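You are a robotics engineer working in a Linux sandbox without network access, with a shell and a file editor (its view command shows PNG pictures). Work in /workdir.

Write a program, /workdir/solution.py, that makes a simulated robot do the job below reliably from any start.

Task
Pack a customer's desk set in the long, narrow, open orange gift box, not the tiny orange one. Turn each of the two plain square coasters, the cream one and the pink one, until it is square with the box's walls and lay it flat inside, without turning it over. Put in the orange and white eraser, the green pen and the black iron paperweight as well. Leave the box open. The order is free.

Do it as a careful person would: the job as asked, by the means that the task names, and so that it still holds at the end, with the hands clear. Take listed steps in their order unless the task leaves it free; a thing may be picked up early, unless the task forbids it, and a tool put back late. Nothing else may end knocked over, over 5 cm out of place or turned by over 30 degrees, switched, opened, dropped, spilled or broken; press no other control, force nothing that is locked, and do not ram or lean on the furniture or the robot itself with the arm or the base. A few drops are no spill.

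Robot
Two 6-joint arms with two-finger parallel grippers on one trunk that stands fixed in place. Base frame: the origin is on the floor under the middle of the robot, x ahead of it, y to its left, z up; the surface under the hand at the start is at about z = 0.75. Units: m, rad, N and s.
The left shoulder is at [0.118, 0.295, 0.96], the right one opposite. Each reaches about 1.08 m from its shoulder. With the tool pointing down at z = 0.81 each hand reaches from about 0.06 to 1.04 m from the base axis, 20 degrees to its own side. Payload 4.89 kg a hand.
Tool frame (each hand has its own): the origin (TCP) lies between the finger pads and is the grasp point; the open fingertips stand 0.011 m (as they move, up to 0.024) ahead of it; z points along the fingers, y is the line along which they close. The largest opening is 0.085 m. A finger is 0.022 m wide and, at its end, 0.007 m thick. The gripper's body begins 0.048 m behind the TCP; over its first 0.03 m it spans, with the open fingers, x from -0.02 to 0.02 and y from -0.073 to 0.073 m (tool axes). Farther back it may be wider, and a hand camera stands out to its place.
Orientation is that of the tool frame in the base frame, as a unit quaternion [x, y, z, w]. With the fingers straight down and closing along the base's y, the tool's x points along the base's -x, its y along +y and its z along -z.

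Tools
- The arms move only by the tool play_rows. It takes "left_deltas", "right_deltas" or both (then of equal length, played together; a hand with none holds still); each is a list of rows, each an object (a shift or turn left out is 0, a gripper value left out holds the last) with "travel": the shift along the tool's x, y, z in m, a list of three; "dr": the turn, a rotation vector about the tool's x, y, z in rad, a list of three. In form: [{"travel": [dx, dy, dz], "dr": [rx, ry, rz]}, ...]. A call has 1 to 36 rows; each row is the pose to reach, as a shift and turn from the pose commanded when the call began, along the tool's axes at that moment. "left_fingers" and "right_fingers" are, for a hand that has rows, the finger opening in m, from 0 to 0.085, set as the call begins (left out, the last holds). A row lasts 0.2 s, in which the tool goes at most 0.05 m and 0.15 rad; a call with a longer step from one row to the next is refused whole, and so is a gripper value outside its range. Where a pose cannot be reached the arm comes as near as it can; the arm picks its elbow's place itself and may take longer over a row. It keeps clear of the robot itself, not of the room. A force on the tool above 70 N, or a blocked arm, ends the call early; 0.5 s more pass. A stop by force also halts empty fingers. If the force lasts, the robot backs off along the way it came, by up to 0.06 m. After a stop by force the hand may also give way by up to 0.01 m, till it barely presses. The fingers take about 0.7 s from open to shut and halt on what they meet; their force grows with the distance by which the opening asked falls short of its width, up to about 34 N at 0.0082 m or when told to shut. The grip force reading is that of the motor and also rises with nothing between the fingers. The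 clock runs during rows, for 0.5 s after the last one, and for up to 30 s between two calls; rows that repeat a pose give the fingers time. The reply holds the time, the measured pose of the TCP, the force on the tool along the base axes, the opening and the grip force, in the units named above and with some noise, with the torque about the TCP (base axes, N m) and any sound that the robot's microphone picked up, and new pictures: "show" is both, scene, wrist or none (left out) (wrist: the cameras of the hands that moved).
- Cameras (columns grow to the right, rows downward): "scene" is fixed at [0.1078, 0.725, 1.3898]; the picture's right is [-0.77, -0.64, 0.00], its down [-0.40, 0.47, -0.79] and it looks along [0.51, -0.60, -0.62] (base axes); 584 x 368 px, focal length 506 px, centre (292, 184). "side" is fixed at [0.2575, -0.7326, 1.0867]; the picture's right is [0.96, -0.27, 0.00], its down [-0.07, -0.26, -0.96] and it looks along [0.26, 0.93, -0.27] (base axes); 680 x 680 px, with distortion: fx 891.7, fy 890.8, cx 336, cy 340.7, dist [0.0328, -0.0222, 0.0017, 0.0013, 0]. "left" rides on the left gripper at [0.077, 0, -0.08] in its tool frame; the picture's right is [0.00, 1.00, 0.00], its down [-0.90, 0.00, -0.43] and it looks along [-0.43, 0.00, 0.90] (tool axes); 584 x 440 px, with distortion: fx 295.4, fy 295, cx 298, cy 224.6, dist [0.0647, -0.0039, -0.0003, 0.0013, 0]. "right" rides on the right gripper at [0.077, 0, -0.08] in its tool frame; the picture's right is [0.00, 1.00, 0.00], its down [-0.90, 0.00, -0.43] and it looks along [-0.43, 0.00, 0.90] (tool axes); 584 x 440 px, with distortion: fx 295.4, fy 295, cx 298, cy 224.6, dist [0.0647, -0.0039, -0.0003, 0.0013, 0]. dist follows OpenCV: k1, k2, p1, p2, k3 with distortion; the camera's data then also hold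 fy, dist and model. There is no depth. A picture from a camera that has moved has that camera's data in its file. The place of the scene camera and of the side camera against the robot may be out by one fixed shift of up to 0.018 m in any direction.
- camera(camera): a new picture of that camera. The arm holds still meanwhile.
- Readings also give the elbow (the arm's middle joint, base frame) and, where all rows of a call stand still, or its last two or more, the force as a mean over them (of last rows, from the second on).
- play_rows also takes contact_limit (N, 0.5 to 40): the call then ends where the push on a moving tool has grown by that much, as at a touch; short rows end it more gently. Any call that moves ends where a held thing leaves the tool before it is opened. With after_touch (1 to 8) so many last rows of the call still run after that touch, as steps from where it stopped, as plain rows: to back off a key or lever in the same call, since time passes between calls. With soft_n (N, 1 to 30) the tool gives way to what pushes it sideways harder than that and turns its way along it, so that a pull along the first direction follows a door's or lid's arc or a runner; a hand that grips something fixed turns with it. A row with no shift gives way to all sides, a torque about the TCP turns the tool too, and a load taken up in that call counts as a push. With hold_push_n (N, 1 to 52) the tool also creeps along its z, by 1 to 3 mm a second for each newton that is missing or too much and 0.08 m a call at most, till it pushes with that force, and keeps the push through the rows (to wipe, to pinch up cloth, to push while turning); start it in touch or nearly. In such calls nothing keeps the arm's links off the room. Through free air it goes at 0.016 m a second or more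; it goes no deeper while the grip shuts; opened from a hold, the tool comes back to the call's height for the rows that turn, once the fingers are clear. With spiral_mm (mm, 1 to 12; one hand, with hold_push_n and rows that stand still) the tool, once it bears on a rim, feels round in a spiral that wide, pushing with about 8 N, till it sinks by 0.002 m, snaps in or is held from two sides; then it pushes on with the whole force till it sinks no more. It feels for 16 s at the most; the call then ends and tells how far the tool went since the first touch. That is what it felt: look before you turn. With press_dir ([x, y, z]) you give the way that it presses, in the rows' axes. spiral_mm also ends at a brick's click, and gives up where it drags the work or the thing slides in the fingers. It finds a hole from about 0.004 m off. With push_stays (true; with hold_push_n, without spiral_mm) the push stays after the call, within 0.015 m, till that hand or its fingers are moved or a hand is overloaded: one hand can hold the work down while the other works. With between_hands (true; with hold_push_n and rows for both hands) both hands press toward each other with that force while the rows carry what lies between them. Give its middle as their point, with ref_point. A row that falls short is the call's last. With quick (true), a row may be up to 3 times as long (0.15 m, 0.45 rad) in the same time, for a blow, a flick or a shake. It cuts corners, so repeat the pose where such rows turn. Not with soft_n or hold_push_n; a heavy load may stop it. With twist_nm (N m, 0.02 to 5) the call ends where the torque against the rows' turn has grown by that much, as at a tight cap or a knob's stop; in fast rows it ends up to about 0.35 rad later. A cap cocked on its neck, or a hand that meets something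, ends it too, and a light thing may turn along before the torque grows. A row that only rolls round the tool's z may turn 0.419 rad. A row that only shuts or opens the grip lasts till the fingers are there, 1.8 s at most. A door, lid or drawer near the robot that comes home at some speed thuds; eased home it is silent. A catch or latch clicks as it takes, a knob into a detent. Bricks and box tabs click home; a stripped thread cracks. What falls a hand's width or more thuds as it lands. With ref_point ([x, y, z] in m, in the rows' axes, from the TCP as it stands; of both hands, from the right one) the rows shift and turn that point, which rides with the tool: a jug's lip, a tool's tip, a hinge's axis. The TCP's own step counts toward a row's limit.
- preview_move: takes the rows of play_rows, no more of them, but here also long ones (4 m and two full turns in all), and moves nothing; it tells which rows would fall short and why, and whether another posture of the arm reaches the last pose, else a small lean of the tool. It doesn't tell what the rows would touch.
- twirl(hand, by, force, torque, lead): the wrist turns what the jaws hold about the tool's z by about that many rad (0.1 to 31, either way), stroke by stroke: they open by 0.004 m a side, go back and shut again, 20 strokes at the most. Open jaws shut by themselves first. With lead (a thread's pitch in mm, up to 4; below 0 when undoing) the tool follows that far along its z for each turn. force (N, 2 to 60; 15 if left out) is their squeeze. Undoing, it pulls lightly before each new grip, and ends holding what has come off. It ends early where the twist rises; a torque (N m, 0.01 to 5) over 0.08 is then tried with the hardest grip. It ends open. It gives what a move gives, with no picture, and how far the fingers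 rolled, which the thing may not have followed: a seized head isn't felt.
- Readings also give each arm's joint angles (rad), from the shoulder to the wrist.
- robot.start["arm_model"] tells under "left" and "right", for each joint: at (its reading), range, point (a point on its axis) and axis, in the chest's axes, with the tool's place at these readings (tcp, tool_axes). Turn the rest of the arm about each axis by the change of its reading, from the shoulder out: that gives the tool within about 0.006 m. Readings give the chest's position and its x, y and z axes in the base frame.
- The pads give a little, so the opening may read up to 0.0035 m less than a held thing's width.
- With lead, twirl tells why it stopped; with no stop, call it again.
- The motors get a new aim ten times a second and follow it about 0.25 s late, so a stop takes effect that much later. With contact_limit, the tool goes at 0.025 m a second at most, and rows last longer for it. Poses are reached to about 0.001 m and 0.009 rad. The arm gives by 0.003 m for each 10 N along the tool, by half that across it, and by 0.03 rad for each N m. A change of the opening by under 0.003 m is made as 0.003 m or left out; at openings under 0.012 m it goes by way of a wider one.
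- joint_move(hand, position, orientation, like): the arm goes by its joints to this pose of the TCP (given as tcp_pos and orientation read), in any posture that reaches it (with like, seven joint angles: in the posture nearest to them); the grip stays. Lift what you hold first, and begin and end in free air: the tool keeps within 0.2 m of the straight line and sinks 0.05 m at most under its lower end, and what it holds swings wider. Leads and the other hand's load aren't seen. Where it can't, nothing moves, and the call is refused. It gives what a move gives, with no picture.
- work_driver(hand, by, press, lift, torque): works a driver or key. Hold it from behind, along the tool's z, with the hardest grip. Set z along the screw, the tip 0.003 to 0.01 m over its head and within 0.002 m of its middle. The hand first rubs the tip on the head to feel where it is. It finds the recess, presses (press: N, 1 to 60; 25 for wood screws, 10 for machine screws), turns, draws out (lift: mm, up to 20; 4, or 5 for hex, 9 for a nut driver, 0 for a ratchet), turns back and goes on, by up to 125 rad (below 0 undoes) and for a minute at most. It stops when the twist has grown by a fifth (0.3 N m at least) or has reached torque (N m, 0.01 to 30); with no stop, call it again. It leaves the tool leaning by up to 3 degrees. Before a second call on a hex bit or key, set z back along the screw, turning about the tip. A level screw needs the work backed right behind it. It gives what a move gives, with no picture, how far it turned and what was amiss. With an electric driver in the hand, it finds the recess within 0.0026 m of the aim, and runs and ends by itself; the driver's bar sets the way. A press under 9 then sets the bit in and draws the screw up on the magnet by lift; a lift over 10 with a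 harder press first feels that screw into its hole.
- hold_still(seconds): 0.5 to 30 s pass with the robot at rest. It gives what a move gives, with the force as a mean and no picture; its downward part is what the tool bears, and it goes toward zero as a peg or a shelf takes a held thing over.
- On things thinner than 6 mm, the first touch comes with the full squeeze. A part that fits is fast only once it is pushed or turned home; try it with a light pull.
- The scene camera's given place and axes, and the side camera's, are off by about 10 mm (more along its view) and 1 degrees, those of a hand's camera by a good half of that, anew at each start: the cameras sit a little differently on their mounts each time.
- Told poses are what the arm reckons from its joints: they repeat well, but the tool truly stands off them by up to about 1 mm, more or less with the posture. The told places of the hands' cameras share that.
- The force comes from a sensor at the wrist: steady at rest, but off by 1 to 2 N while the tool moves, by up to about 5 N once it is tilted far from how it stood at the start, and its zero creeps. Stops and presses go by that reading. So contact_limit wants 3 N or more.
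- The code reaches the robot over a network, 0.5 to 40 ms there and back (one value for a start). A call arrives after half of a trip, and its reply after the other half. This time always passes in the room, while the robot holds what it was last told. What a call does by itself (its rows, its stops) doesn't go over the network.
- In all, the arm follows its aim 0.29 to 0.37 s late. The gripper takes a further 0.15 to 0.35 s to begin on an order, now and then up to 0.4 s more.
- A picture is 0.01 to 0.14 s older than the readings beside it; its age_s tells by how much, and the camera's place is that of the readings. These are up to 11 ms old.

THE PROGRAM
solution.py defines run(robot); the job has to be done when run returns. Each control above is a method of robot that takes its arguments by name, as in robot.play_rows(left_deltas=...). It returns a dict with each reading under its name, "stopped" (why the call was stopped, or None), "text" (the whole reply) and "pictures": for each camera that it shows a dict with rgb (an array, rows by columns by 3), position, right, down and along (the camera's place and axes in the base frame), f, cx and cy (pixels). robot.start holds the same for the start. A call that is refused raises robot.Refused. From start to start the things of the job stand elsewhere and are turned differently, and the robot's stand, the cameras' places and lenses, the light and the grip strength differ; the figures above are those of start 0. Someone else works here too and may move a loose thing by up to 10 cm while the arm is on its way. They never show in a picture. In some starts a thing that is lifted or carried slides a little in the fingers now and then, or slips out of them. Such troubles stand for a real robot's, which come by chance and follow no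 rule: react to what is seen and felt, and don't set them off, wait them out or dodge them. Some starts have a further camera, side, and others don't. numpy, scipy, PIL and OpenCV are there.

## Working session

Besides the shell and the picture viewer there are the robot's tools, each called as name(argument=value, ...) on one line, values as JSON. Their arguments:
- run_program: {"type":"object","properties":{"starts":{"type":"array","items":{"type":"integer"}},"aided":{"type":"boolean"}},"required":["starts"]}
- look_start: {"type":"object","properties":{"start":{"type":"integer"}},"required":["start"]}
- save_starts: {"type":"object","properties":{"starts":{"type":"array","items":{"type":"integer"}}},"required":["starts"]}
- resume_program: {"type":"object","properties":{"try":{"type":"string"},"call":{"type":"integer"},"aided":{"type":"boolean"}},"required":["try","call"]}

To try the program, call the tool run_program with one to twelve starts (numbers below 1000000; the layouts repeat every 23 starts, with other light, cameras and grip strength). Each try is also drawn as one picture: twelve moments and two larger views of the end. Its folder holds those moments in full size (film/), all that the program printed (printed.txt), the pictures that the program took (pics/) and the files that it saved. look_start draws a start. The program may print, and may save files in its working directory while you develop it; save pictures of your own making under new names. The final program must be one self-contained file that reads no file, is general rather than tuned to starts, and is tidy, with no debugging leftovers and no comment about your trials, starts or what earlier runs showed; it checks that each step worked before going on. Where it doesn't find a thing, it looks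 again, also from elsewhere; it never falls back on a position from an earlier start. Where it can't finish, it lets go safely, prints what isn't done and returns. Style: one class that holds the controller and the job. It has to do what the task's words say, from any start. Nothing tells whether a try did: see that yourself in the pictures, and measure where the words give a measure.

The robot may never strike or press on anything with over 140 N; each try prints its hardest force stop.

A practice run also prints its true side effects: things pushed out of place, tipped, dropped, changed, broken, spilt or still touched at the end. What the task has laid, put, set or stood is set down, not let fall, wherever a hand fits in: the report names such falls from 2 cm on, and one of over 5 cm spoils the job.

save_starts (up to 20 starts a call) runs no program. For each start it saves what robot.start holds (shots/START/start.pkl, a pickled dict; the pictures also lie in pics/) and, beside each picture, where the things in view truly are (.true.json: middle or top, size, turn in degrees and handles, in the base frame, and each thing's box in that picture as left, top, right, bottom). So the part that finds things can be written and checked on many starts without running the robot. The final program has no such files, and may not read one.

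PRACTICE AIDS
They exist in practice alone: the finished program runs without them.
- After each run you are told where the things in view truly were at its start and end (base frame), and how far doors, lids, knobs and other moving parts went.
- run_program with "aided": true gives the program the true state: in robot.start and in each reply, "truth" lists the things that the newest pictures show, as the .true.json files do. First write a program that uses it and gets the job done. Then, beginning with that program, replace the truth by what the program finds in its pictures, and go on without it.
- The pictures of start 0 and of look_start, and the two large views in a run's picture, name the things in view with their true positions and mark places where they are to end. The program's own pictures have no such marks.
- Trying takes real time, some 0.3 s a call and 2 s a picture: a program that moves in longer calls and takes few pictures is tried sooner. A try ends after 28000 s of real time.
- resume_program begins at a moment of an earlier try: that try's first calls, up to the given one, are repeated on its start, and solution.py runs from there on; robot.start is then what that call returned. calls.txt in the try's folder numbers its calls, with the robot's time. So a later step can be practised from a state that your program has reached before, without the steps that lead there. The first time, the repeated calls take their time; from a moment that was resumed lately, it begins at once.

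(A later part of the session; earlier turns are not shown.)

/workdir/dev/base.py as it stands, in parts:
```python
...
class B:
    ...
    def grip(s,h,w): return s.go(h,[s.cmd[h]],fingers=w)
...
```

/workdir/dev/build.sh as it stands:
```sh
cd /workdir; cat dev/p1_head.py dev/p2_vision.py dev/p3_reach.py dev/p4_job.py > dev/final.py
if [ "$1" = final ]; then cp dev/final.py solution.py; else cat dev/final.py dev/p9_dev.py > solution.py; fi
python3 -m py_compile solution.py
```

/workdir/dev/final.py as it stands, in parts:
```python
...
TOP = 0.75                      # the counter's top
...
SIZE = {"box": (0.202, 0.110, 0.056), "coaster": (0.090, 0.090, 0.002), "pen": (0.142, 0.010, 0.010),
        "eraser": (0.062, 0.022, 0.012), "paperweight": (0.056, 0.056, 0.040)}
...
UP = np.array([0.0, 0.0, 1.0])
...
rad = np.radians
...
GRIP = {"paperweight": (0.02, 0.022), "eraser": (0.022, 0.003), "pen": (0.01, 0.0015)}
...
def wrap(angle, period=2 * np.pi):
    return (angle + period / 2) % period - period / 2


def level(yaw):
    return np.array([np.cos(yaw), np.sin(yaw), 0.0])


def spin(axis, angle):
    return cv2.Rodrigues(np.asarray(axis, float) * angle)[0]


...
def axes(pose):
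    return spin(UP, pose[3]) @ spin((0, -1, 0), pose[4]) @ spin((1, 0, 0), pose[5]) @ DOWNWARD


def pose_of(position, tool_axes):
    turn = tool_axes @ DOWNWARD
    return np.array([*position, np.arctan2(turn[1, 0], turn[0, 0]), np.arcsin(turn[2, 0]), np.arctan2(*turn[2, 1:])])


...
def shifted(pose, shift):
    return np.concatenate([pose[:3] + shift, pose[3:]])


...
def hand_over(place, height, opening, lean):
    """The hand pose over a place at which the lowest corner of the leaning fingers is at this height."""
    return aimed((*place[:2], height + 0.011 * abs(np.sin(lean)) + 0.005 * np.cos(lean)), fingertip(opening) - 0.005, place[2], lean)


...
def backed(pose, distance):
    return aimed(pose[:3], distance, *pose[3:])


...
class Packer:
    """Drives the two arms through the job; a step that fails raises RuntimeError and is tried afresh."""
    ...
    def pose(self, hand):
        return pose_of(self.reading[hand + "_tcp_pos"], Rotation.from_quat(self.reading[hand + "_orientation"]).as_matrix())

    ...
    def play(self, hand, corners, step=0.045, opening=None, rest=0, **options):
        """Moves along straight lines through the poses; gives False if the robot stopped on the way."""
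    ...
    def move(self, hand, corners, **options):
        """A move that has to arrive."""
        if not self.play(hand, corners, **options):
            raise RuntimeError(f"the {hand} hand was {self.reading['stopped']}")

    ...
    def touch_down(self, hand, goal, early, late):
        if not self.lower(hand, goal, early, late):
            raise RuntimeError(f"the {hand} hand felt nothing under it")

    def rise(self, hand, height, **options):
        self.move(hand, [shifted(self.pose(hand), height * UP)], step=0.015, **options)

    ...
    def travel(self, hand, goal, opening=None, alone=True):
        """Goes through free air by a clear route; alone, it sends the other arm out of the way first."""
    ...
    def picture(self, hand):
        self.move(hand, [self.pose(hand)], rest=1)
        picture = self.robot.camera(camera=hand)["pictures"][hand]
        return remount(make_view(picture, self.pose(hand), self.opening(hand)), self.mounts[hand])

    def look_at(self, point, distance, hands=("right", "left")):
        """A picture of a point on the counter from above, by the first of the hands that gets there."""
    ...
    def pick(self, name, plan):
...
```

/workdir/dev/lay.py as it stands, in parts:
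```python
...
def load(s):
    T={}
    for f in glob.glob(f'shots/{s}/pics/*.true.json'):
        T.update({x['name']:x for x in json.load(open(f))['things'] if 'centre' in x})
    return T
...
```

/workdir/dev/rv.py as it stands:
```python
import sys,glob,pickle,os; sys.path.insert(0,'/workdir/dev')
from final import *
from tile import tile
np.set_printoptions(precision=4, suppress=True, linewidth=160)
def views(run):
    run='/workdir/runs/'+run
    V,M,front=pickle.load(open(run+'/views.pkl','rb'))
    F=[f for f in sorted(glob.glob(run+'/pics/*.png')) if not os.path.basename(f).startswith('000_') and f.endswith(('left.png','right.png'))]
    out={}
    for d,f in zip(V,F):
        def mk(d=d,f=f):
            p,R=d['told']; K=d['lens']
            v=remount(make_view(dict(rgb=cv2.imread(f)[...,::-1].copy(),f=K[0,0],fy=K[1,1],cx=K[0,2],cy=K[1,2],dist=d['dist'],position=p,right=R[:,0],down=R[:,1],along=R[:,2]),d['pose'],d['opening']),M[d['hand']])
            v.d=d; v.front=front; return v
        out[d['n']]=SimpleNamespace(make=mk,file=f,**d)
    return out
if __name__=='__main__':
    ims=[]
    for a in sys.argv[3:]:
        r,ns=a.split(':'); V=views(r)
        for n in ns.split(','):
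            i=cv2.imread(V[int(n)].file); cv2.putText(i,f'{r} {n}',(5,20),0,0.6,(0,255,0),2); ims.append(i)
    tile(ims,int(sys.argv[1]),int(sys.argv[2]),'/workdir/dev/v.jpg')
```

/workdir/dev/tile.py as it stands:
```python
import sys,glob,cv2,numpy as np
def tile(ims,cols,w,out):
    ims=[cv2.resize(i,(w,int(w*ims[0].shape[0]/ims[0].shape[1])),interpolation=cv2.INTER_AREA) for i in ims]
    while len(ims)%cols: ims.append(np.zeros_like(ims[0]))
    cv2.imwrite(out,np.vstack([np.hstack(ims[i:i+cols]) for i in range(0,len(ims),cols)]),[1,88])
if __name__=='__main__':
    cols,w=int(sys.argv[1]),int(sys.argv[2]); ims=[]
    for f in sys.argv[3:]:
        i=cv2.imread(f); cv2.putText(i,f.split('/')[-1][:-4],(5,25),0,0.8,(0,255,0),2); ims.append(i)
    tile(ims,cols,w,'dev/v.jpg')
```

```bash
cd /workdir; python3 dev/rv.py 3 584 024_start100:64,67,70; grep -n "find box" runs/024_start100/log.txt | cut -c1-200
```

```text
53:   find box [ 0.4783 -0.2947  1.9048] q0.79  [ 0.4899 -0.328   1.9054] q0.24  [ 0.4641 -0.2536  1.9027] q0.18  [ 0.4507 -0.3537  0.3368] q0.14 
101:   find box [ 0.4343 -0.1686  1.9018] q0.17 err(-43.7 125.4 -0.0) [ 0.4198 -0.2662  0.332 ] q0.15 err(-58.2 27.8 -90.0)
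106:   find box [ 0.4778 -0.2954  1.9052] q0.27 err(-0.2 -1.4 0.2) [ 0.436  -0.1747  1.9036] q0.16 err(-42.0 119.3 0.1) [ 0.4083 -0.2334  0.3308] q0.11 err(-69.7 60.6 90.0) [ 0.5052 -0.2164  0.0289] q
111:   find box [ 0.4348 -0.1687  1.8996] q0.18 err(-43.2 125.3 -0.2) [ 0.4203 -0.2663  0.3336] q0.16 err(-57.7 27.7 -89.9)
168:   find box [ 0.4777 -0.295   1.9025] q0.42 err(-0.3 -1.0 0.0) [ 0.4318 -0.1617  1.9007] q0.15 err(-46.2 132.3 -0.1) [ 0.4198 -0.2662  0.3321] q0.15 err(-58.2 27.8 -90.0) [ 0.3739 -0.3294  1.8794]
192:   find box [ 0.478  -0.2933  1.9056] q0.94 err(1.0 -0.3 0.2) [ 0.5108 -0.3878  1.9057] q0.20 err(33.8 -94.8 0.2) [ 0.4502 -0.3522  0.3347] q0.18 err(-26.8 -59.2 -89.8) [ 0.5364 -0.3223  0.3338] q
256:   find box [ 0.4772 -0.2937  1.9023] q0.40 err(0.2 -0.7 -0.0) [ 0.4193 -0.2648  0.3309] q0.15 err(-57.7 28.2 90.0)
280:   find box [ 0.4778 -0.2931  1.9052] q0.93 err(0.8 -0.1 0.2) [ 0.5099 -0.3858  1.9022] q0.20 err(32.9 -92.8 -0.0) [ 0.45   -0.3519  0.3342] q0.19 err(-27.0 -58.9 -89.9) [ 0.5363 -0.322   0.3327] 
312:   find box [ 0.4773 -0.2931  1.9052] q0.76 err(0.3 -0.1 0.2) [ 0.5091 -0.3855  1.9035] q0.17 err(32.1 -92.5 0.1) [ 0.5357 -0.3219  0.3341] q0.15 err(58.7 -28.9 -89.9) [ 0.4495 -0.3519  0.3338] q0
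328:   find box [ 0.4778 -0.2931  1.9051] q0.93 err(0.8 -0.1 0.2) [ 0.5098 -0.3856  1.9024] q0.20 err(32.8 -92.6 -0.0) [ 0.4499 -0.3518  0.3351] q0.19 err(-27.1 -58.8 -89.8) [ 0.5362 -0.3219  0.3333] 
366:   find box [ 0.478  -0.2931  1.9053] q0.93 err(1.0 -0.1 0.2) [ 0.51   -0.3857  1.9019] q0.20 err(33.0 -92.7 -0.0) [ 0.4503 -0.352   0.3354] q0.19 err(-26.7 -59.0 -89.8) [ 0.5364 -0.3221  0.3332] 
404:   find box [ 0.4777 -0.2932  1.9052] q0.93 err(0.7 -0.2 0.2) [ 0.4899 -0.3282  1.9047] q0.24 err(12.9 -35.2 0.1) [ 0.4501 -0.3522  0.3349] q0.19 err(-26.9 -59.2 -89.8) [ 0.5361 -0.3223  0.3335] q
```

View /workdir/dev/v.jpg

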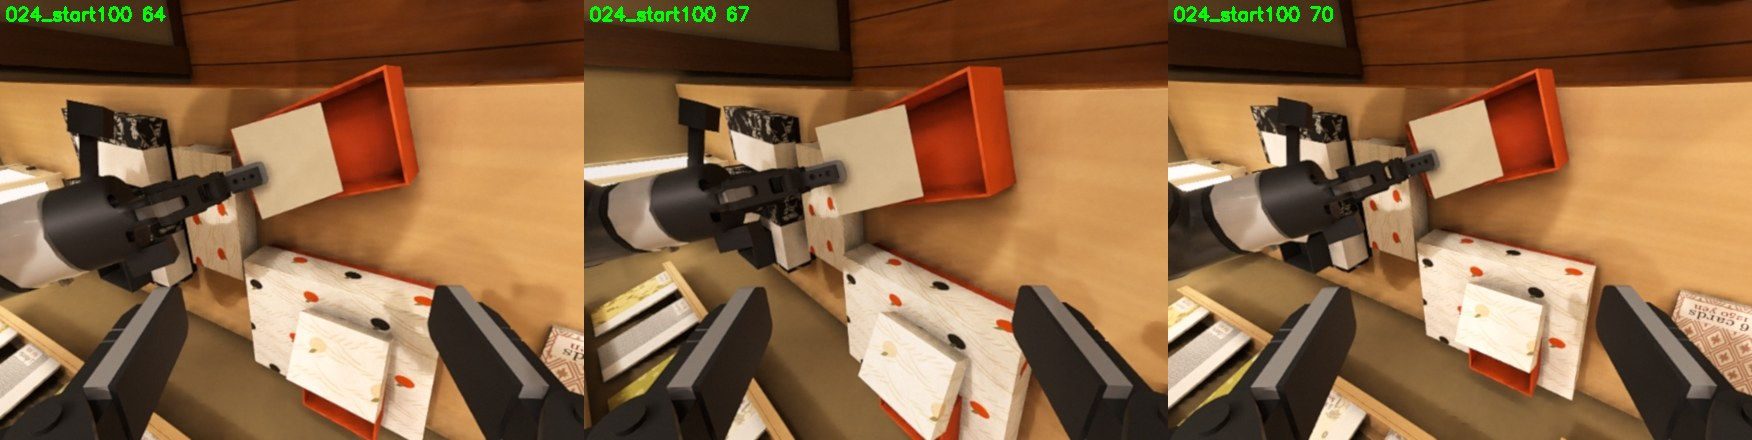

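```bash
cd /workdir; cat runs/023_start101/printed.txt; ls runs/023_start101/pics | grep png | tr '\n' ' '; echo; sed -n '1,3p' runs/023_start101/calls.txt | cut -c1-300; wc -l runs/023_start101/calls.txt; cat runs/023_start111/printed.txt; ls runs/023_start111/pics | grep png | tr '\n' ' '; cat dev/tile.py; cat dev/p7_resume.py dev/res.sh; cat dev/p8_drop.py dev/drop.sh
```

```text
coaster: the coaster is gone from the fingers
eraser: the eraser is gone from the fingers
eraser: no hand can move the eraser to a bare spot
eraser: the eraser does not stay where it is seen
pen: the pen is gone from the fingers
eraser: no hand can move the eraser to a bare spot
eraser: no hand can move the eraser to a bare spot
eraser: the eraser is not seen in the box
Not packed: eraser
000_left.png 000_right.png 000_scene.png 000_side.png 005_left.png 009_left.png 013_left.png 016_left.png 020_left.png 023_left.png 029_right.png 032_right.png 036_right.png 040_right.png 044_right.png 047_right.png 051_right.png 057_right.png 064_right.png 079_left.png 085_left.png 095_right.png 098_right.png 104_right.png 111_right.png 124_right.png 130_right.png 137_right.png 150_left.png 155_left.png 165_right.png 169_left.png 180_left.png 190_right.png 194_left.png 207_right.png 210_right.png 215_left.png 219_right.png 223_left.png 228_right.png 232_left.png 237_right.png 241_left.png 246_right.png 249_right.png 254_left.png 260_right.png 263_right.png 267_left.png 272_right.png 276_left.png 280_right.png 285_left.png 289_right.png 293_left.png 298_right.png 301_right.png 305_left.png 310_right.png 322_right.png 325_right.png 329_left.png 333_right.png 338_left.png 342_right.png 346_left.png 350_right.png 355_left.png 359_right.png 362_right.png 366_left.png 371_right.png 374_right.png 379_left.png 384_right.png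 387_right.png 392_left.png 396_right.png 400_left.png 404_right.png 409_left.png 413_right.png 417_left.png 421_right.png 424_right.png 429_left.png 433_right.png 438_left.png 443_right.png 446_right.png 451_left.png 455_right.png 459_left.png 463_right.png 467_left.png 472_right.png 476_left.png 480_right.png 483_right.png 487_left.png 492_right.png 497_left.png 502_right.png 505_right.png 509_left.png 513_right.png 518_left.png 522_right.png 526_left.png 530_right.png 534_left.png 538_right.png 542_right.png 546_left.png 550_right.png 555_left.png 560_right.png 563_right.png 568_left.png 572_right.png 576_left.png 580_right.png 584_left.png 588_right.png 593_left.png 597_right.png 600_right.png 604_left.png 608_right.png 613_left.png 618_right.png 621_right.png 626_left.png 630_right.png 634_left.png 638_right.png 642_left.png 646_right.png 650_left.png 655_right.png 658_right.png 662_left.png 666_right.png 670_left.png 681_right.png 686_left.png 694_left.png 703_right.png 706_right.png 711_left.png 716_right.png 719_right.png 724_left.png 728_right.png 732_left.png 736_right.png 740_left.png 744_right.png 748_left.png 752_right.png 755_right.png 760_left.png 764_right.png 769_left.png 774_right.png 777_right.png 781_left.png 785_right.png 789_left.png 793_right.png 798_left.png 802_right.png 806_left.png 810_right.png 813_right.png 817_left.png 821_right.png 826_left.png 831_right.png 834_right.png 839_left.png 843_right.png 847_left.png 851_right.png 855_left.png 859_right.png 863_left.png 867_right.png 879_right.png 882_right.png 886_left.png 890_right.png 894_left.png 898_right.png 902_left.png 906_right.png 910_left.png 914_right.png 917_right.png 921_right.png 925_left.png 929_right.png 
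1 3.5 s play_rows
2 5.5 s play_rows
3 6.5 s play_rows
864 runs/023_start101/calls.txt
eraser: the eraser is gone from the fingers
eraser: the fingers missed the eraser
pen: the pen is gone from the fingers
The desk set is packed.
000_left.png 000_right.png 000_scene.png 000_side.png 005_left.png 009_left.png 013_left.png 016_left.png 020_left.png 024_left.png 029_right.png 033_right.png 037_right.png 041_right.png 045_right.png 048_right.png 052_right.png 058_right.png 065_right.png 080_left.png 086_left.png 096_right.png 099_right.png 105_right.png 112_right.png 118_right.png 125_right.png 138_left.png 143_left.png 153_right.png 158_left.png 168_left.png 178_right.png 182_right.png 192_right.png 195_right.png 199_left.png 204_right.png 208_left.png 213_right.png 217_left.png 222_right.png 226_left.png 231_right.png 234_right.png 238_left.png 243_right.png 246_right.png 249_right.png 252_right.png 257_left.png 261_right.png 265_left.png 270_right.png 274_left.png 278_right.png 283_left.png 287_right.png 290_right.png 295_left.png 299_right.png 302_right.png 313_right.png 316_right.png 320_left.png 324_right.png 328_right.png 331_right.png 335_left.png 339_right.png 342_right.png 346_right.png 350_left.png 354_right.png 357_right.png 360_right.png 365_left.png 369_right.png 377_right.png 385_right.png 388_right.png 397_right.png 400_right.png 409_right.png 416_right.png import sys,glob,cv2,numpy as np
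def tile(ims,cols,w,out):
    ims=[cv2.resize(i,(w,int(w*ims[0].shape[0]/ims[0].shape[1])),interpolation=cv2.INTER_AREA) for i in ims]
    while len(ims)%cols: ims.append(np.zeros_like(ims[0]))
    cv2.imwrite(out,np.vstack([np.hstack(ims[i:i+cols]) for i in range(0,len(ims),cols)]),[1,88])
if __name__=='__main__':
    cols,w=int(sys.argv[1]),int(sys.argv[2]); ims=[]
    for f in sys.argv[3:]:
        i=cv2.imread(f); cv2.putText(i,f.split('/')[-1][:-4],(5,25),0,0.8,(0,255,0),2); ims.append(i)
    tile(ims,cols,w,'dev/v.jpg')


def _resume(self):
    import pickle
    V, self.mounts, self.front = pickle.load(open("/workdir/runs/" + RUN + "/views.pkl", "rb"))
    self.box = V[-1]["box"]; wide = (-2, 2)
    self.fixed = [block((0, 0, 0), (-0.15, 0.15), (-0.52, 0.52), (0.7, 0.8)), block(self.front, (DEPTH - 0.005, 1.0), wide, (TOP, 2.0)), block(self.front, (DEPTH - SHELF_OUT - 0.004, 1.0), wide, (TOP + SHELF_UP, 2.0))]
    self.fixed += [block(self.front, (x, 1.0), (-2.0, own(self.front, self.box)[1] + left), (TOP, TOP + height)) for x, left, height in STOCK]
    self.lost["coaster"] = np.array(NEAR)
    print(self.coaster_went_in())
Packer.run = lambda s: _resume(s)
cd /workdir; sh dev/build.sh
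python3 - "$1" "$2" <<'P'
import sys,pickle
V,m,f=pickle.load(open('/workdir/runs/'+sys.argv[1]+'/views.pkl','rb'))
r=open('dev/p7_resume.py').read().replace('''    import pickle
    V, self.mounts, self.front = pickle.load(open("/workdir/runs/" + RUN + "/views.pkl", "rb"))
    self.box = V[-1]["box"]''','    self.mounts={h:np.array(v) for h,v in %r.items()}; self.front=np.array(%r); self.box=np.array(%r)'%({h:v.tolist() for h,v in m.items()},f.tolist(),V[-1]['box'].tolist())).replace('NEAR','[%s,0]'%sys.argv[2])
open('solution.py','w').write(open('dev/final.py').read()+r+open('dev/p9_dev.py').read())
P


DROPS = {"coaster": 1, "paperweight": 0, "eraser": 0, "pen": 0}
_move0 = Packer.move
def _move(self, hand, corners, **o):
    load = self.load
    if load and load.hand == hand and sys._getframe(1).f_code.co_name == "travel" and DROPS[load.name] > 0:
        rng = np.random.default_rng(int(abs(self.pose(hand)).sum() * 1e6))
        poses = [self.pose(hand)]
        for c in corners: poses += between(poses[-1], c, 0.004, 0.02)
        out = np.array([(np.abs(own(self.box, in_tool(p, load.points.mean(0)))[:2]) - [0.101, 0.055]).max() for p in poses])
        r = {"coaster": 0.04, "pen": 0.04, "eraser": 0.012, "paperweight": 0.025}[load.name]
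        ks = np.flatnonzero(np.abs(out) < r)
        if len(ks):
            k = rng.choice(ks); DROPS[load.name] -= 1
            log("DROP", load.name, "out %.3f" % out[k])
            self.load = None
            _move0(self, hand, poses[5:k:6] + [poses[k]], step=0.03)
            _move0(self, hand, [self.pose(hand)], opening=load.width + 0.012, rest=3)
            _move0(self, hand, [self.pose(hand)], opening=0.0)
            self.load = load; self.check_load()
    return _move0(self, hand, corners, **o)
Packer.move = _move
def _short(self):
    self.survey()
    try: self.pack_coaster()
    except RuntimeError as e: print(e)
    self.look_in_box()
    self.look_at(self.box + [0, 0.08, 0], 0.22)
    print({n: (t["centre"], t["yaw"], t["tilt"]) for n, t in self.robot.now.items() if "coaster" in n and covers("box", self.box, t["centre"], 0.08)}, "call", self.robot.n)
def _solids(self):
    self.survey(); self.coasters = 2
    for name in [*GRIP] * 2:
        if name not in self.packed: self.attempt(name, self.pack_solid, name, tries=3)
    print(list(self.packed))
cd /workdir; sh dev/build.sh; cat dev/final.py dev/p8_drop.py dev/p9_dev.py > solution.py
sed -i "s/^DROPS = .*/DROPS = dict(zip(('coaster','paperweight','eraser','pen'),($1)))/" solution.py
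[ -n "$2" ] && sed -i "s/^Packer.move = _move/Packer.move = _move\n$2/" solution.py
python3 -m py_compile solution.py
```

```bash
cd /workdir; P=runs/023_start101/pics; python3 dev/tile.py 3 584 $P/190_right.png $P/194_left.png $P/207_right.png $P/210_right.png $P/215_left.png $P/219_right.png $P/223_left.png $P/228_right.png $P/232_left.png; cp dev/v.jpg dev/v2.jpg; P=runs/023_start111/pics; python3 dev/tile.py 3 584 $P/182_right.png $P/192_right.png $P/195_right.png $P/199_left.png $P/204_right.png $P/208_left.png $P/302_right.png $P/313_right.png $P/369_right.png $P/377_right.png $P/385_right.png $P/416_right.png
```

```text
(no output)
```

View /workdir/dev/v2.jpg

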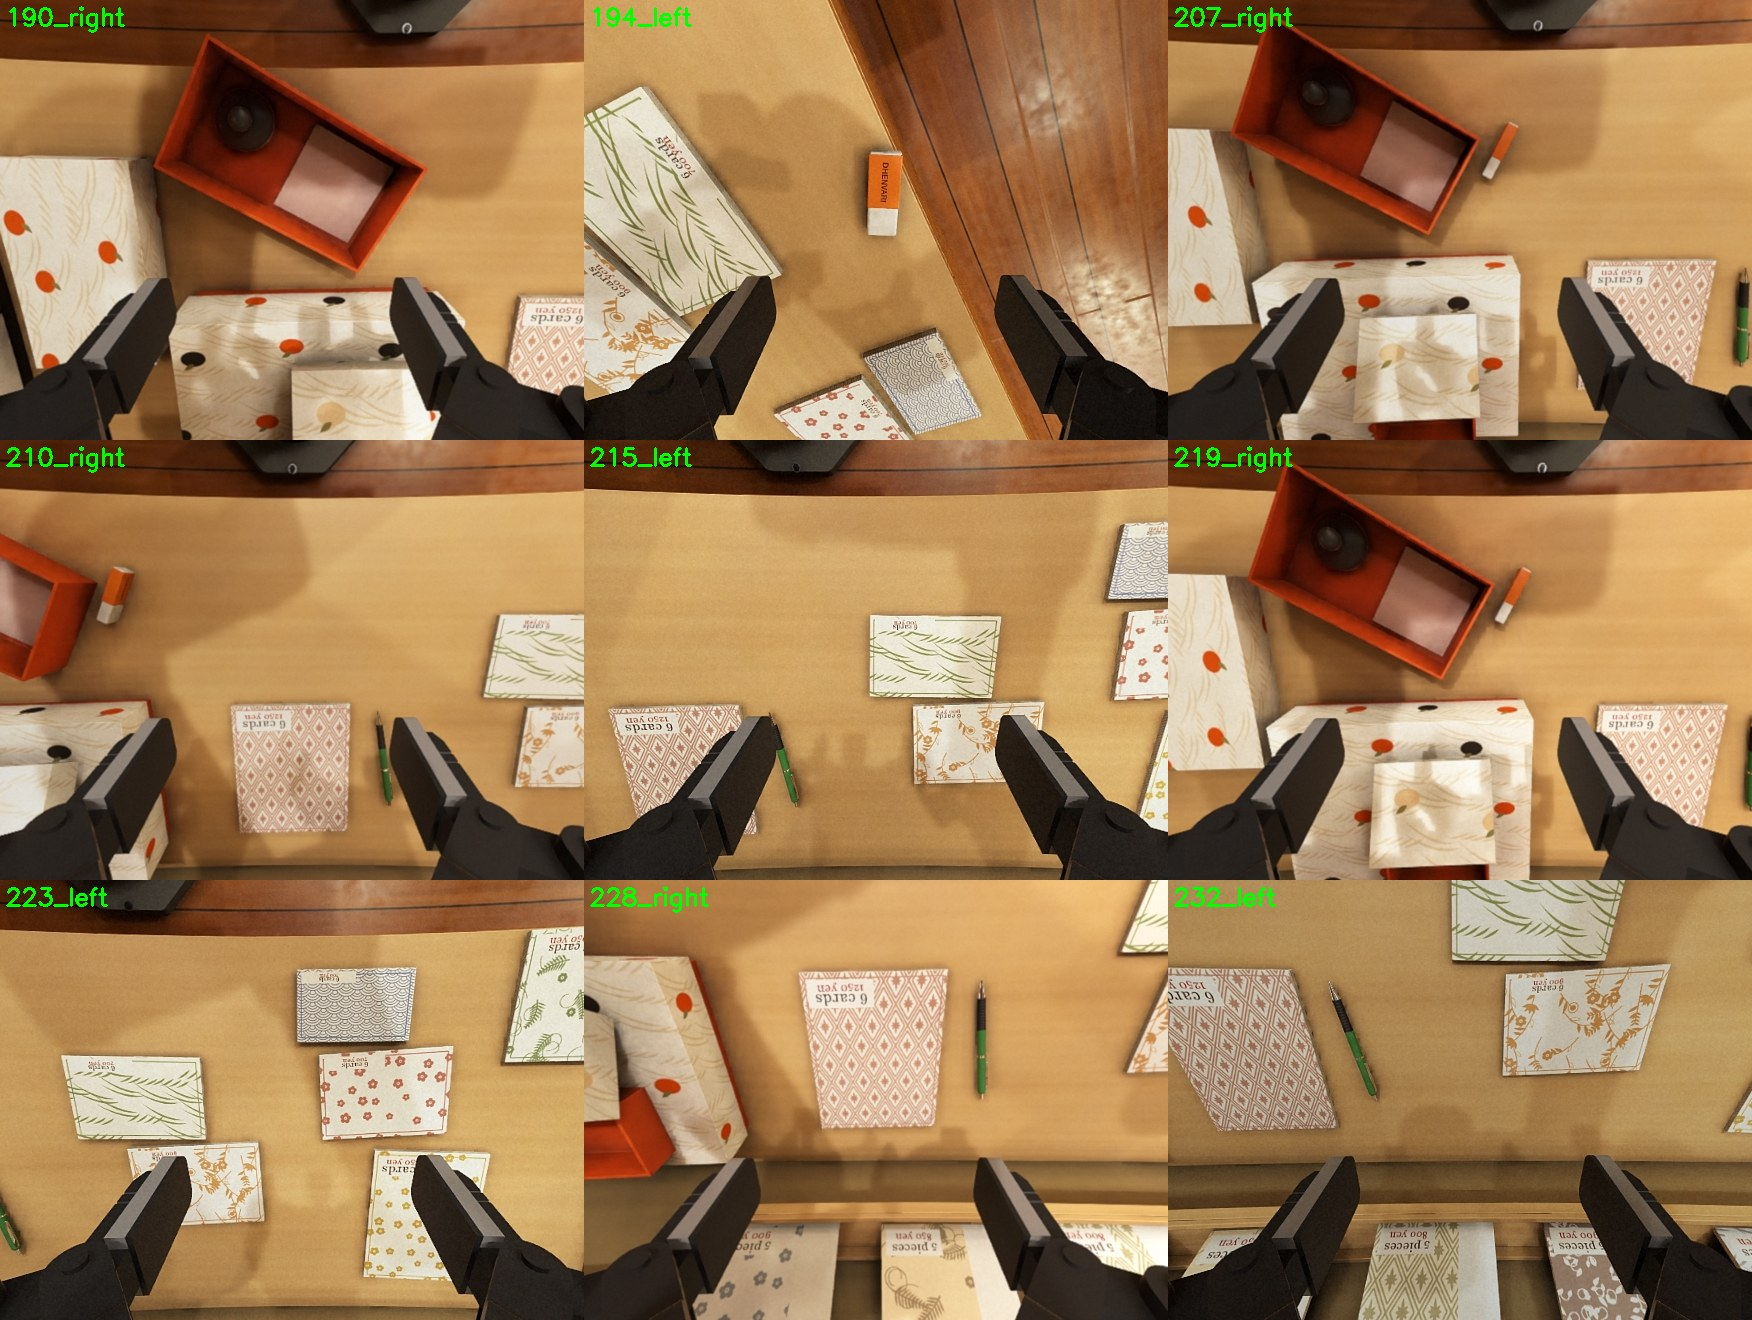

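View /workdir/dev/v.jpg

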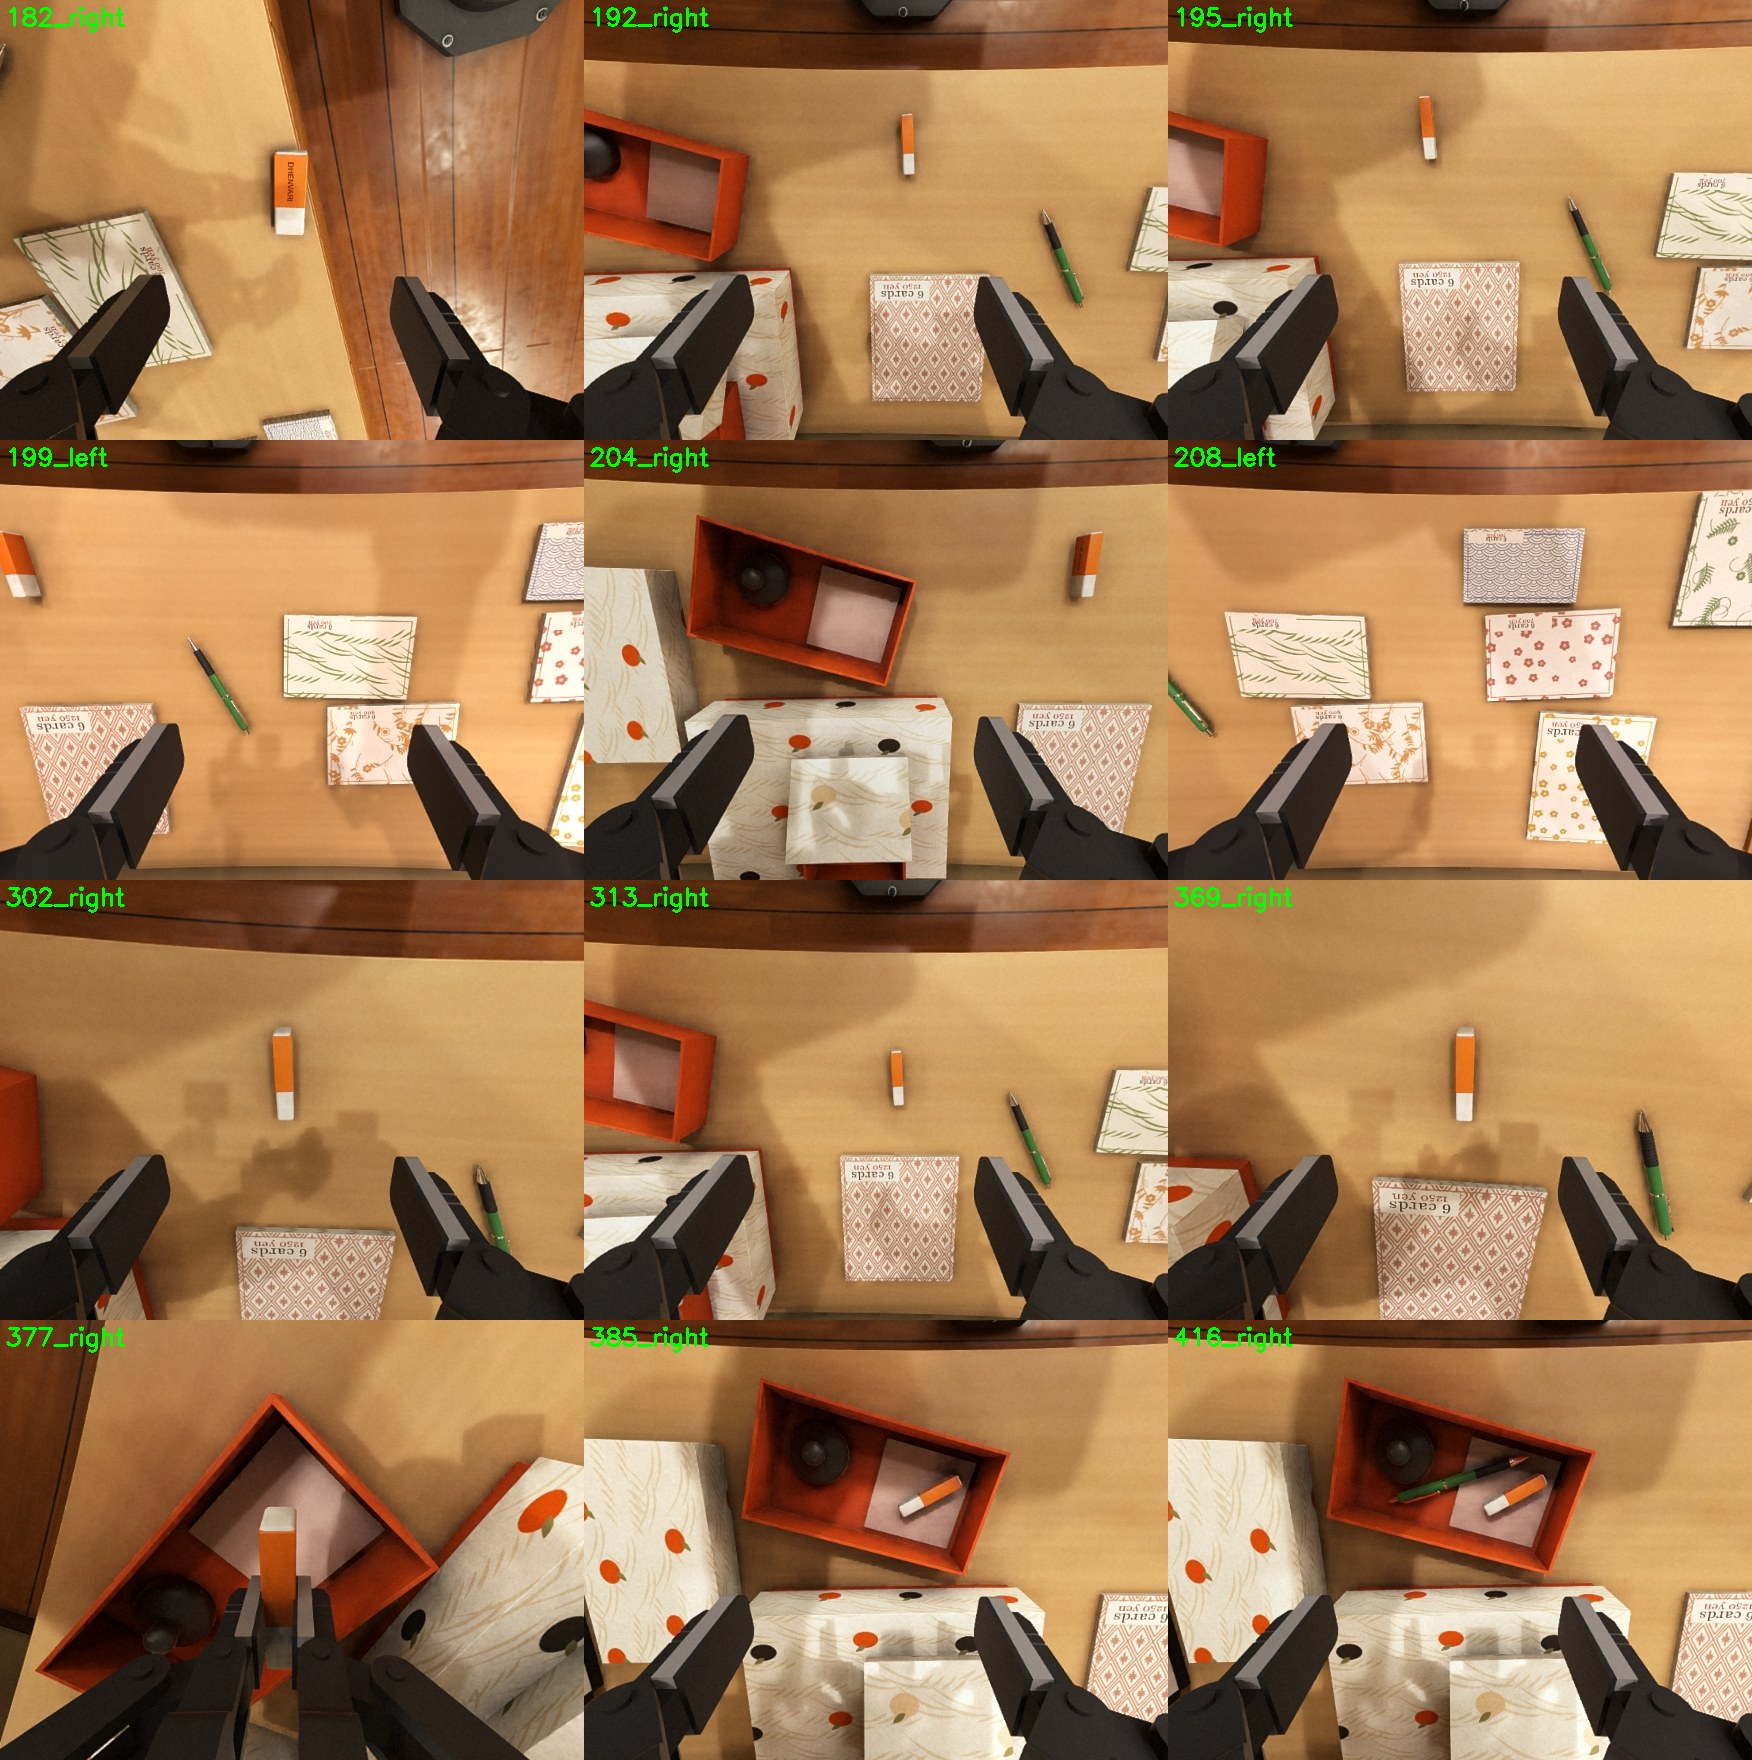

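```bash
cd /workdir; grep -n camera runs/023_start111/calls.txt | sed -n '28,42p'; echo; grep -n camera runs/023_start101/calls.txt | sed -n '30,38p'; ls runs/023_start111; cat runs/023_start111/pics/192_right.json; ls runs/023_start111/pics | grep -c true; ls runs/023_start111/pics | grep png | sed -n '32,40p';  ls runs/023_start101/pics | grep png | sed -n '35,40p'
```

```text
138:138 268.9 s camera
147:147 291.4 s camera
150:150 297.1 s camera
159:159 314.1 s camera
162:162 317.6 s camera
166:166 327.9 s camera
170:170 337.2 s camera
174:174 345.8 s camera
178:178 354.9 s camera
182:182 365.3 s camera
186:186 375.4 s camera
190:190 384.9 s camera
194:194 394.9 s camera
197:197 398.5 s camera
201:201 409.2 s camera

158:158 306.3 s camera
162:162 315.4 s camera
173:173 340.8 s camera
176:176 345.0 s camera
180:180 355.0 s camera
184:184 363.9 s camera
188:188 372.1 s camera
192:192 382.1 s camera
196:196 393.6 s camera
calls.txt
film
film.png
pics
printed.txt
solution.py
{"position": [0.58, -0.0684, 1.0981], "right": [0.0021, 1.0, 0.0014], "down": [0.9641, -0.0024, 0.2657], "along": [0.2657, 0.0009, -0.9641], "f": 295.4, "cx": 298.0, "cy": 224.6, "fy": 295.0, "dist": [0.0647, -0.0039, -0.0003, 0.0013, 0], "model": "radial", "age_s": 0.08}0
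168_left.png
178_right.png
182_right.png
192_right.png
195_right.png
199_left.png
204_right.png
208_left.png
213_right.png
194_left.png
207_right.png
210_right.png
215_left.png
219_right.png
223_left.png
```

```bash
cd /workdir; sh dev/build.sh; cat > dev/x1.py <<'E'


def _x(self):
    self.front = np.array([0.462, 0, 0])
    v = self.picture("right")
    t = self.robot.now["eraser"]; print(t)
    place = np.array([*t["centre"][:2], rad(t["yaw"])])
    yaw = wrap(place[2], np.pi) - np.pi / 2
    start = hand_over((*(place - 0.024 * level(yaw))[:2], wrap(place[2], np.pi)), TOP + 0.016, 0.0, 0.0)
    self.travel("right", backed(start, 0.06), opening=0.0)
    self.move("right", [start], step=0.01, contact_limit=5)
    self.play("right", [shifted(start, 0.03 * level(yaw))], step=0.003, contact_limit=6)
    self.rise("right", 0.05)
    self.look_at(place, 0.12)
    print(self.robot.now["eraser"])
Packer.run = lambda s: _x(s)
E
cat dev/final.py dev/x1.py dev/p9_dev.py > solution.py
```

```text
(no output)
```

resume_program(try="023_start111", call=159, aided=true)

```text
start 111: the program ran to its end; ended at 327 s after 9 calls; force stops 0; side effects: eraser tipped; picture: runs/025_start111/film.png
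truly, at the start (base frame, m): cream pulp coaster middle [0.596, -0.129, 0.751], turned 74.0 degrees; small persimmon gift box top [0.628, -0.324, 0.753], turned -105.0 degrees; pink pulp coaster middle [0.588, 0.036, 0.751], turned -156.0 degrees; pen middle [0.722, 0.158, 0.755], turned -153.0 degrees; eraser middle [0.525, 0.247, 0.756], turned 74.0 degrees; iron paperweight middle [0.821, 0.243, 0.77], turned -173.0 degrees; grass greeting card pack middle [0.685, 0.31, 0.753], turned -91.0 degrees; small persimmon gift box middle [0.628, -0.324, 0.778], turned -105.0 degrees; orange trinket box lid middle [0.808, -0.273, 0.857], turned -88.0 degrees; vine greeting card pack middle [0.8, 0.37, 0.753], turned -88.0 degrees; large persimmon gift box lid middle [0.84, -0.305, 0.794], turned -89.0 degrees; wave greeting card pack middle [0.582, 0.56, 0.753], turned -90.0 degrees; orange trinket box middle [0.882, -0.27, 0.841], turned -88.0 degrees; large persimmon gift box middle [0.84, -0.305, 0.784], turned -89.0 degrees; lozenge letter envelope pack middle [0.977, 0.217, 0.967], turned -90.0 degrees; scroll letter envelope pack middle [0.977, 0.378, 0.967], turned -90.0 degrees
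truly, at the end (base frame, m): cream pulp coaster middle [0.64, -0.279, 0.754], turned 165.0 degrees; small persimmon gift box top [0.628, -0.324, 0.753], turned -105.0 degrees; pink pulp coaster middle [0.64, -0.279, 0.756], turned -105.0 degrees; pen middle [0.722, 0.158, 0.755], turned -153.0 degrees; eraser middle [0.643, -0.008, 0.761], turned 5.0 degrees; iron paperweight middle [0.601, -0.376, 0.773], turned 172.0 degrees; lozenge greeting card pack middle [0.84, 0.0, 0.753], turned -89.0 degrees; small persimmon gift box middle [0.628, -0.324, 0.778], turned -105.0 degrees; orange trinket box lid middle [0.808, -0.273, 0.857], turned -88.0 degrees; large persimmon gift box lid middle [0.84, -0.305, 0.794], turned -89.0 degrees; orange trinket box middle [0.882, -0.27, 0.841], turned -88.0 degrees; large persimmon gift box middle [0.84, -0.305, 0.784], turned -89.0 degrees; grass greeting card pack middle [0.685, 0.31, 0.753], turned -91.0 degrees; blossom letter envelope pack middle [0.977, -0.091, 0.967], turned -90.0 degrees; fern letter envelope pack middle [0.979, 0.061, 0.967], turned -90.0 degrees; wave greeting card pack middle [0.582, 0.56, 0.753], turned -90.0 degrees
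truly, parts that move: twelfth counter door turns from 0 (shut) to 100 (open) degrees: 0 at the start, 0 to 0 on the way, 0 at the end; thirteenth counter door turns from 0 (shut) to 100 (open) degrees: 0 at the start, 0 to 0 on the way, 0 at the end; eleventh counter door turns from 0 (shut) to 100 (open) degrees: 0 at the start, 0 to 0 on the way, 0 at the end
{'yaw': 4.0, 'tilt': 90, 'name': 'eraser', 'centre': [0.587, -0.035, 0.761], 'size': [0.062, 0.022, 0.012], 'foot_top_z': [0.75, 0.772]}
{'yaw': 5.0, 'tilt': 90, 'name': 'eraser', 'centre': [0.643, -0.008, 0.761], 'size': [0.062, 0.022, 0.012], 'foot_top_z': [0.75, 0.772]}
```

```bash
cd /workdir; cat runs/025_start111/log.txt | cut -c1-220; ls runs/025_start111/pics | tail
```

```text
> picture right
  #1 move<picture r 2 t315  [ 0.6418 -0.0685  1.0063] [  0. -10.   0.] F [-0.7, 0.9, 0.3] w 0.0851 g 0.1  
  #2 camera right box[0.628, -0.324, 0.778] y-105 t0 cream[0.64, -0.279, 0.754] y165 t0 pink[0.64, -0.279, 0.756] y-105 t0 pen[0.722, 0.158, 0.755] y-153 t0 eraser[0.587, -0.035, 0.761] y4 t90 paperweight[0.601, -0.376, 
  #3 move<travel r 6 t317 {'right_fingers': 0.0} [ 0.5854 -0.0111  0.8504] [ 4.  0. -0.] F [-0.3, 0.3, 0.5] w 0.0 g 33.7  
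  #4 move<_x r 7 t320 {'contact_limit': 5} [ 0.5857 -0.0111  0.7894] [ 4. -0.  0.] F [-0.1, 0.5, 1.1] w 0.0 g 34.1  
  #5 _x<<lambda> r 10 t323 {'contact_limit': 6} [ 0.5871 -0.0413  0.7901] [ 4.  0. -0.] F [0.0, 1.3, 0.3] w 0.0 g 33.7  
  #6 move<rise r 4 t325  [ 0.5869 -0.0414  0.8402] [4. 0. 0.] F [0.0, 0.1, -0.2] w 0.0 g 34.8  
  #7 move<travel r 3 t326 {'right_fingers': 0.085} [ 0.6074 -0.035   0.8682] [ -0. -10.  -0.] F [-0.2, 0.2, 0.4] w 0.0851 g 0.1  
> picture right
  #8 move<picture r 2 t327  [ 0.6073 -0.0351  0.8682] [ -0. -10.  -0.] F [-0.3, 0.3, 0.5] w 0.0851 g 0.1  
  #9 camera right eraser[0.643, -0.008, 0.761] y5 t90
193_right.json
193_right.png
195_right.json
195_right.png
202_right.json
202_right.png
```

```bash
cd /workdir; cat > dev/x1.py <<'E'


def _x(self):
    self.front = np.array([0.462, 0, 0])
    v = self.picture("right")
    for _ in range(3):
        t = self.robot.now["eraser"]; print(t)
        if t["tilt"] != 90: break
        place = np.array([*t["centre"][:2], rad(t["yaw"])])
        yaw = wrap(place[2], np.pi) - np.pi / 2
        start = hand_over((*(place - 0.024 * level(yaw))[:2], wrap(place[2], np.pi)), TOP + 0.016, 0.0, 0.0)
        self.travel("right", backed(start, 0.06), opening=0.0)
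        self.move("right", [start], step=0.01, contact_limit=5)
        self.play("right", [shifted(start, 0.03 * level(yaw))], step=0.003, contact_limit=6)
        self.rise("right", 0.05)
        self.look_at(place, 0.12)
Packer.run = lambda s: _x(s)
E
cat dev/final.py dev/x1.py dev/p9_dev.py > solution.py
```

```text
(no output)
```

resume_program(try="023_start111", call=159, aided=true)

```text
start 111: the program ran to its end; ended at 351 s after 23 calls; force stops 0; side effects: eraser tipped; picture: runs/026_start111/film.png
truly, at the start (base frame, m): cream pulp coaster middle [0.596, -0.129, 0.751], turned 74.0 degrees; small persimmon gift box top [0.628, -0.324, 0.753], turned -105.0 degrees; pink pulp coaster middle [0.588, 0.036, 0.751], turned -156.0 degrees; pen middle [0.722, 0.158, 0.755], turned -153.0 degrees; eraser middle [0.525, 0.247, 0.756], turned 74.0 degrees; iron paperweight middle [0.821, 0.243, 0.77], turned -173.0 degrees; grass greeting card pack middle [0.685, 0.31, 0.753], turned -91.0 degrees; small persimmon gift box middle [0.628, -0.324, 0.778], turned -105.0 degrees; orange trinket box lid middle [0.808, -0.273, 0.857], turned -88.0 degrees; vine greeting card pack middle [0.8, 0.37, 0.753], turned -88.0 degrees; large persimmon gift box lid middle [0.84, -0.305, 0.794], turned -89.0 degrees; wave greeting card pack middle [0.582, 0.56, 0.753], turned -90.0 degrees; orange trinket box middle [0.882, -0.27, 0.841], turned -88.0 degrees; large persimmon gift box middle [0.84, -0.305, 0.784], turned -89.0 degrees; lozenge letter envelope pack middle [0.977, 0.217, 0.967], turned -90.0 degrees; scroll letter envelope pack middle [0.977, 0.378, 0.967], turned -90.0 degrees
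truly, at the end (base frame, m): cream pulp coaster middle [0.64, -0.279, 0.754], turned 165.0 degrees; small persimmon gift box top [0.628, -0.324, 0.753], turned -105.0 degrees; pink pulp coaster middle [0.64, -0.279, 0.756], turned -105.0 degrees; pen middle [0.722, 0.158, 0.755], turned -153.0 degrees; eraser middle [0.646, -0.044, 0.761], turned 5.0 degrees; iron paperweight middle [0.601, -0.376, 0.773], turned 172.0 degrees; lozenge greeting card pack middle [0.84, 0.0, 0.753], turned -89.0 degrees; orange trinket box lid middle [0.808, -0.273, 0.857], turned -88.0 degrees; small persimmon gift box middle [0.628, -0.324, 0.778], turned -105.0 degrees; orange trinket box middle [0.882, -0.27, 0.841], turned -88.0 degrees; blossom letter envelope pack middle [0.977, -0.091, 0.967], turned -90.0 degrees; large persimmon gift box lid middle [0.84, -0.305, 0.794], turned -89.0 degrees; fern letter envelope pack middle [0.979, 0.061, 0.967], turned -90.0 degrees; large persimmon gift box middle [0.84, -0.305, 0.784], turned -89.0 degrees; grass greeting card pack middle [0.685, 0.31, 0.753], turned -91.0 degrees; wave greeting card pack middle [0.582, 0.56, 0.753], turned -90.0 degrees
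truly, parts that move: twelfth counter door turns from 0 (shut) to 100 (open) degrees: 0 at the start, 0 to 0 on the way, 0 at the end
{'yaw': 4.0, 'tilt': 90, 'name': 'eraser', 'centre': [0.587, -0.035, 0.761], 'size': [0.062, 0.022, 0.012], 'foot_top_z': [0.75, 0.772]}
{'yaw': 5.0, 'tilt': 90, 'name': 'eraser', 'centre': [0.643, -0.008, 0.761], 'size': [0.062, 0.022, 0.012], 'foot_top_z': [0.75, 0.772]}
{'yaw': 5.0, 'tilt': 90, 'name': 'eraser', 'centre': [0.645, -0.026, 0.761], 'size': [0.062, 0.022, 0.012], 'foot_top_z': [0.75, 0.772]}
```

```bash
cd /workdir; cat > dev/x1.py <<'E'


SIZE["eraser on edge"] = (0.062, 0.012, 0.022); GRIP["eraser on edge"] = (0.012, 0.014)
def _x(self):
    self.front = np.array([0.462, 0, 0]); name = "eraser on edge"
    v = self.picture("right")
    for _ in range(3):
        t = self.robot.now["eraser"]; print(t)
        if t["tilt"] != 90: break
        place = np.array([*t["centre"][:2], rad(t["yaw"])])
        self.loose[name] = place
        plan = SimpleNamespace(hand="right", grip=hand_over(place, TOP + 0.014, 0.012, 0), place=place, ground=TOP)
        try:
            self.pick(name, plan)
            turn, pivot = spin(level(place[2]), rad(45)), np.array([*place[:2], TOP])
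            goal = pose_of(pivot + turn @ (plan.grip[:3] - pivot) + 0.004 * UP, turn @ axes(plan.grip))
            self.travel("right", shifted(goal, 0.04 * UP))
            self.touch_down("right", goal, 0.012, 0.012)
            self.rise("right", 0.001, opening=self.load.width + 0.008, rest=4); self.load = None
            self.play("right", [backed(self.pose("right"), 0.02)], step=0.004)
        except RuntimeError as e: print(e)
        self.rise("right", 0.05)
        self.look_at(place, 0.12)
Packer.run = lambda s: _x(s)
E
cat dev/final.py dev/x1.py dev/p9_dev.py > solution.py
```

```text
(no output)
```

resume_program(try="023_start111", call=159, aided=true)

```text
start 111: the program ran to its end; ended at 355 s after 26 calls; force stops 0; side effects: eraser tipped; picture: runs/027_start111/film.png
truly, at the start (base frame, m): cream pulp coaster middle [0.596, -0.129, 0.751], turned 74.0 degrees; small persimmon gift box top [0.628, -0.324, 0.753], turned -105.0 degrees; pink pulp coaster middle [0.588, 0.036, 0.751], turned -156.0 degrees; pen middle [0.722, 0.158, 0.755], turned -153.0 degrees; eraser middle [0.525, 0.247, 0.756], turned 74.0 degrees; iron paperweight middle [0.821, 0.243, 0.77], turned -173.0 degrees; grass greeting card pack middle [0.685, 0.31, 0.753], turned -91.0 degrees; small persimmon gift box middle [0.628, -0.324, 0.778], turned -105.0 degrees; orange trinket box lid middle [0.808, -0.273, 0.857], turned -88.0 degrees; vine greeting card pack middle [0.8, 0.37, 0.753], turned -88.0 degrees; large persimmon gift box lid middle [0.84, -0.305, 0.794], turned -89.0 degrees; wave greeting card pack middle [0.582, 0.56, 0.753], turned -90.0 degrees; orange trinket box middle [0.882, -0.27, 0.841], turned -88.0 degrees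; large persimmon gift box middle [0.84, -0.305, 0.784], turned -89.0 degrees; lozenge letter envelope pack middle [0.977, 0.217, 0.967], turned -90.0 degrees; scroll letter envelope pack middle [0.977, 0.378, 0.967], turned -90.0 degrees
truly, at the end (base frame, m): 
truly, parts that move: twelfth counter door turns from 0 (shut) to 100 (open) degrees: 0 at the start, 0 to 0 on the way, 0 at the end
{'yaw': 4.0, 'tilt': 90, 'name': 'eraser', 'centre': [0.587, -0.035, 0.761], 'size': [0.062, 0.022, 0.012], 'foot_top_z': [0.75, 0.772]}
the fingers missed the eraser on edge
{'yaw': 4.0, 'tilt': 90, 'name': 'eraser', 'centre': [0.643, -0.007, 0.761], 'size': [0.062, 0.022, 0.012], 'foot_top_z': [0.75, 0.772]}
Traceback (most recent call last):
  File "solution.py", line 1310, in run
    try: P.run()
         ~~~~~^^
  File "solution.py", line 1245, in <lambda>
    Packer.run = lambda s: _x(s)
                           ~~^^^
  File "solution.py", line 1229, in _x
    t = self.robot.now["eraser"]; print(t)
        ~~~~~~~~~~~~~~^^^^^^^^^^
KeyError: 'eraser'
```

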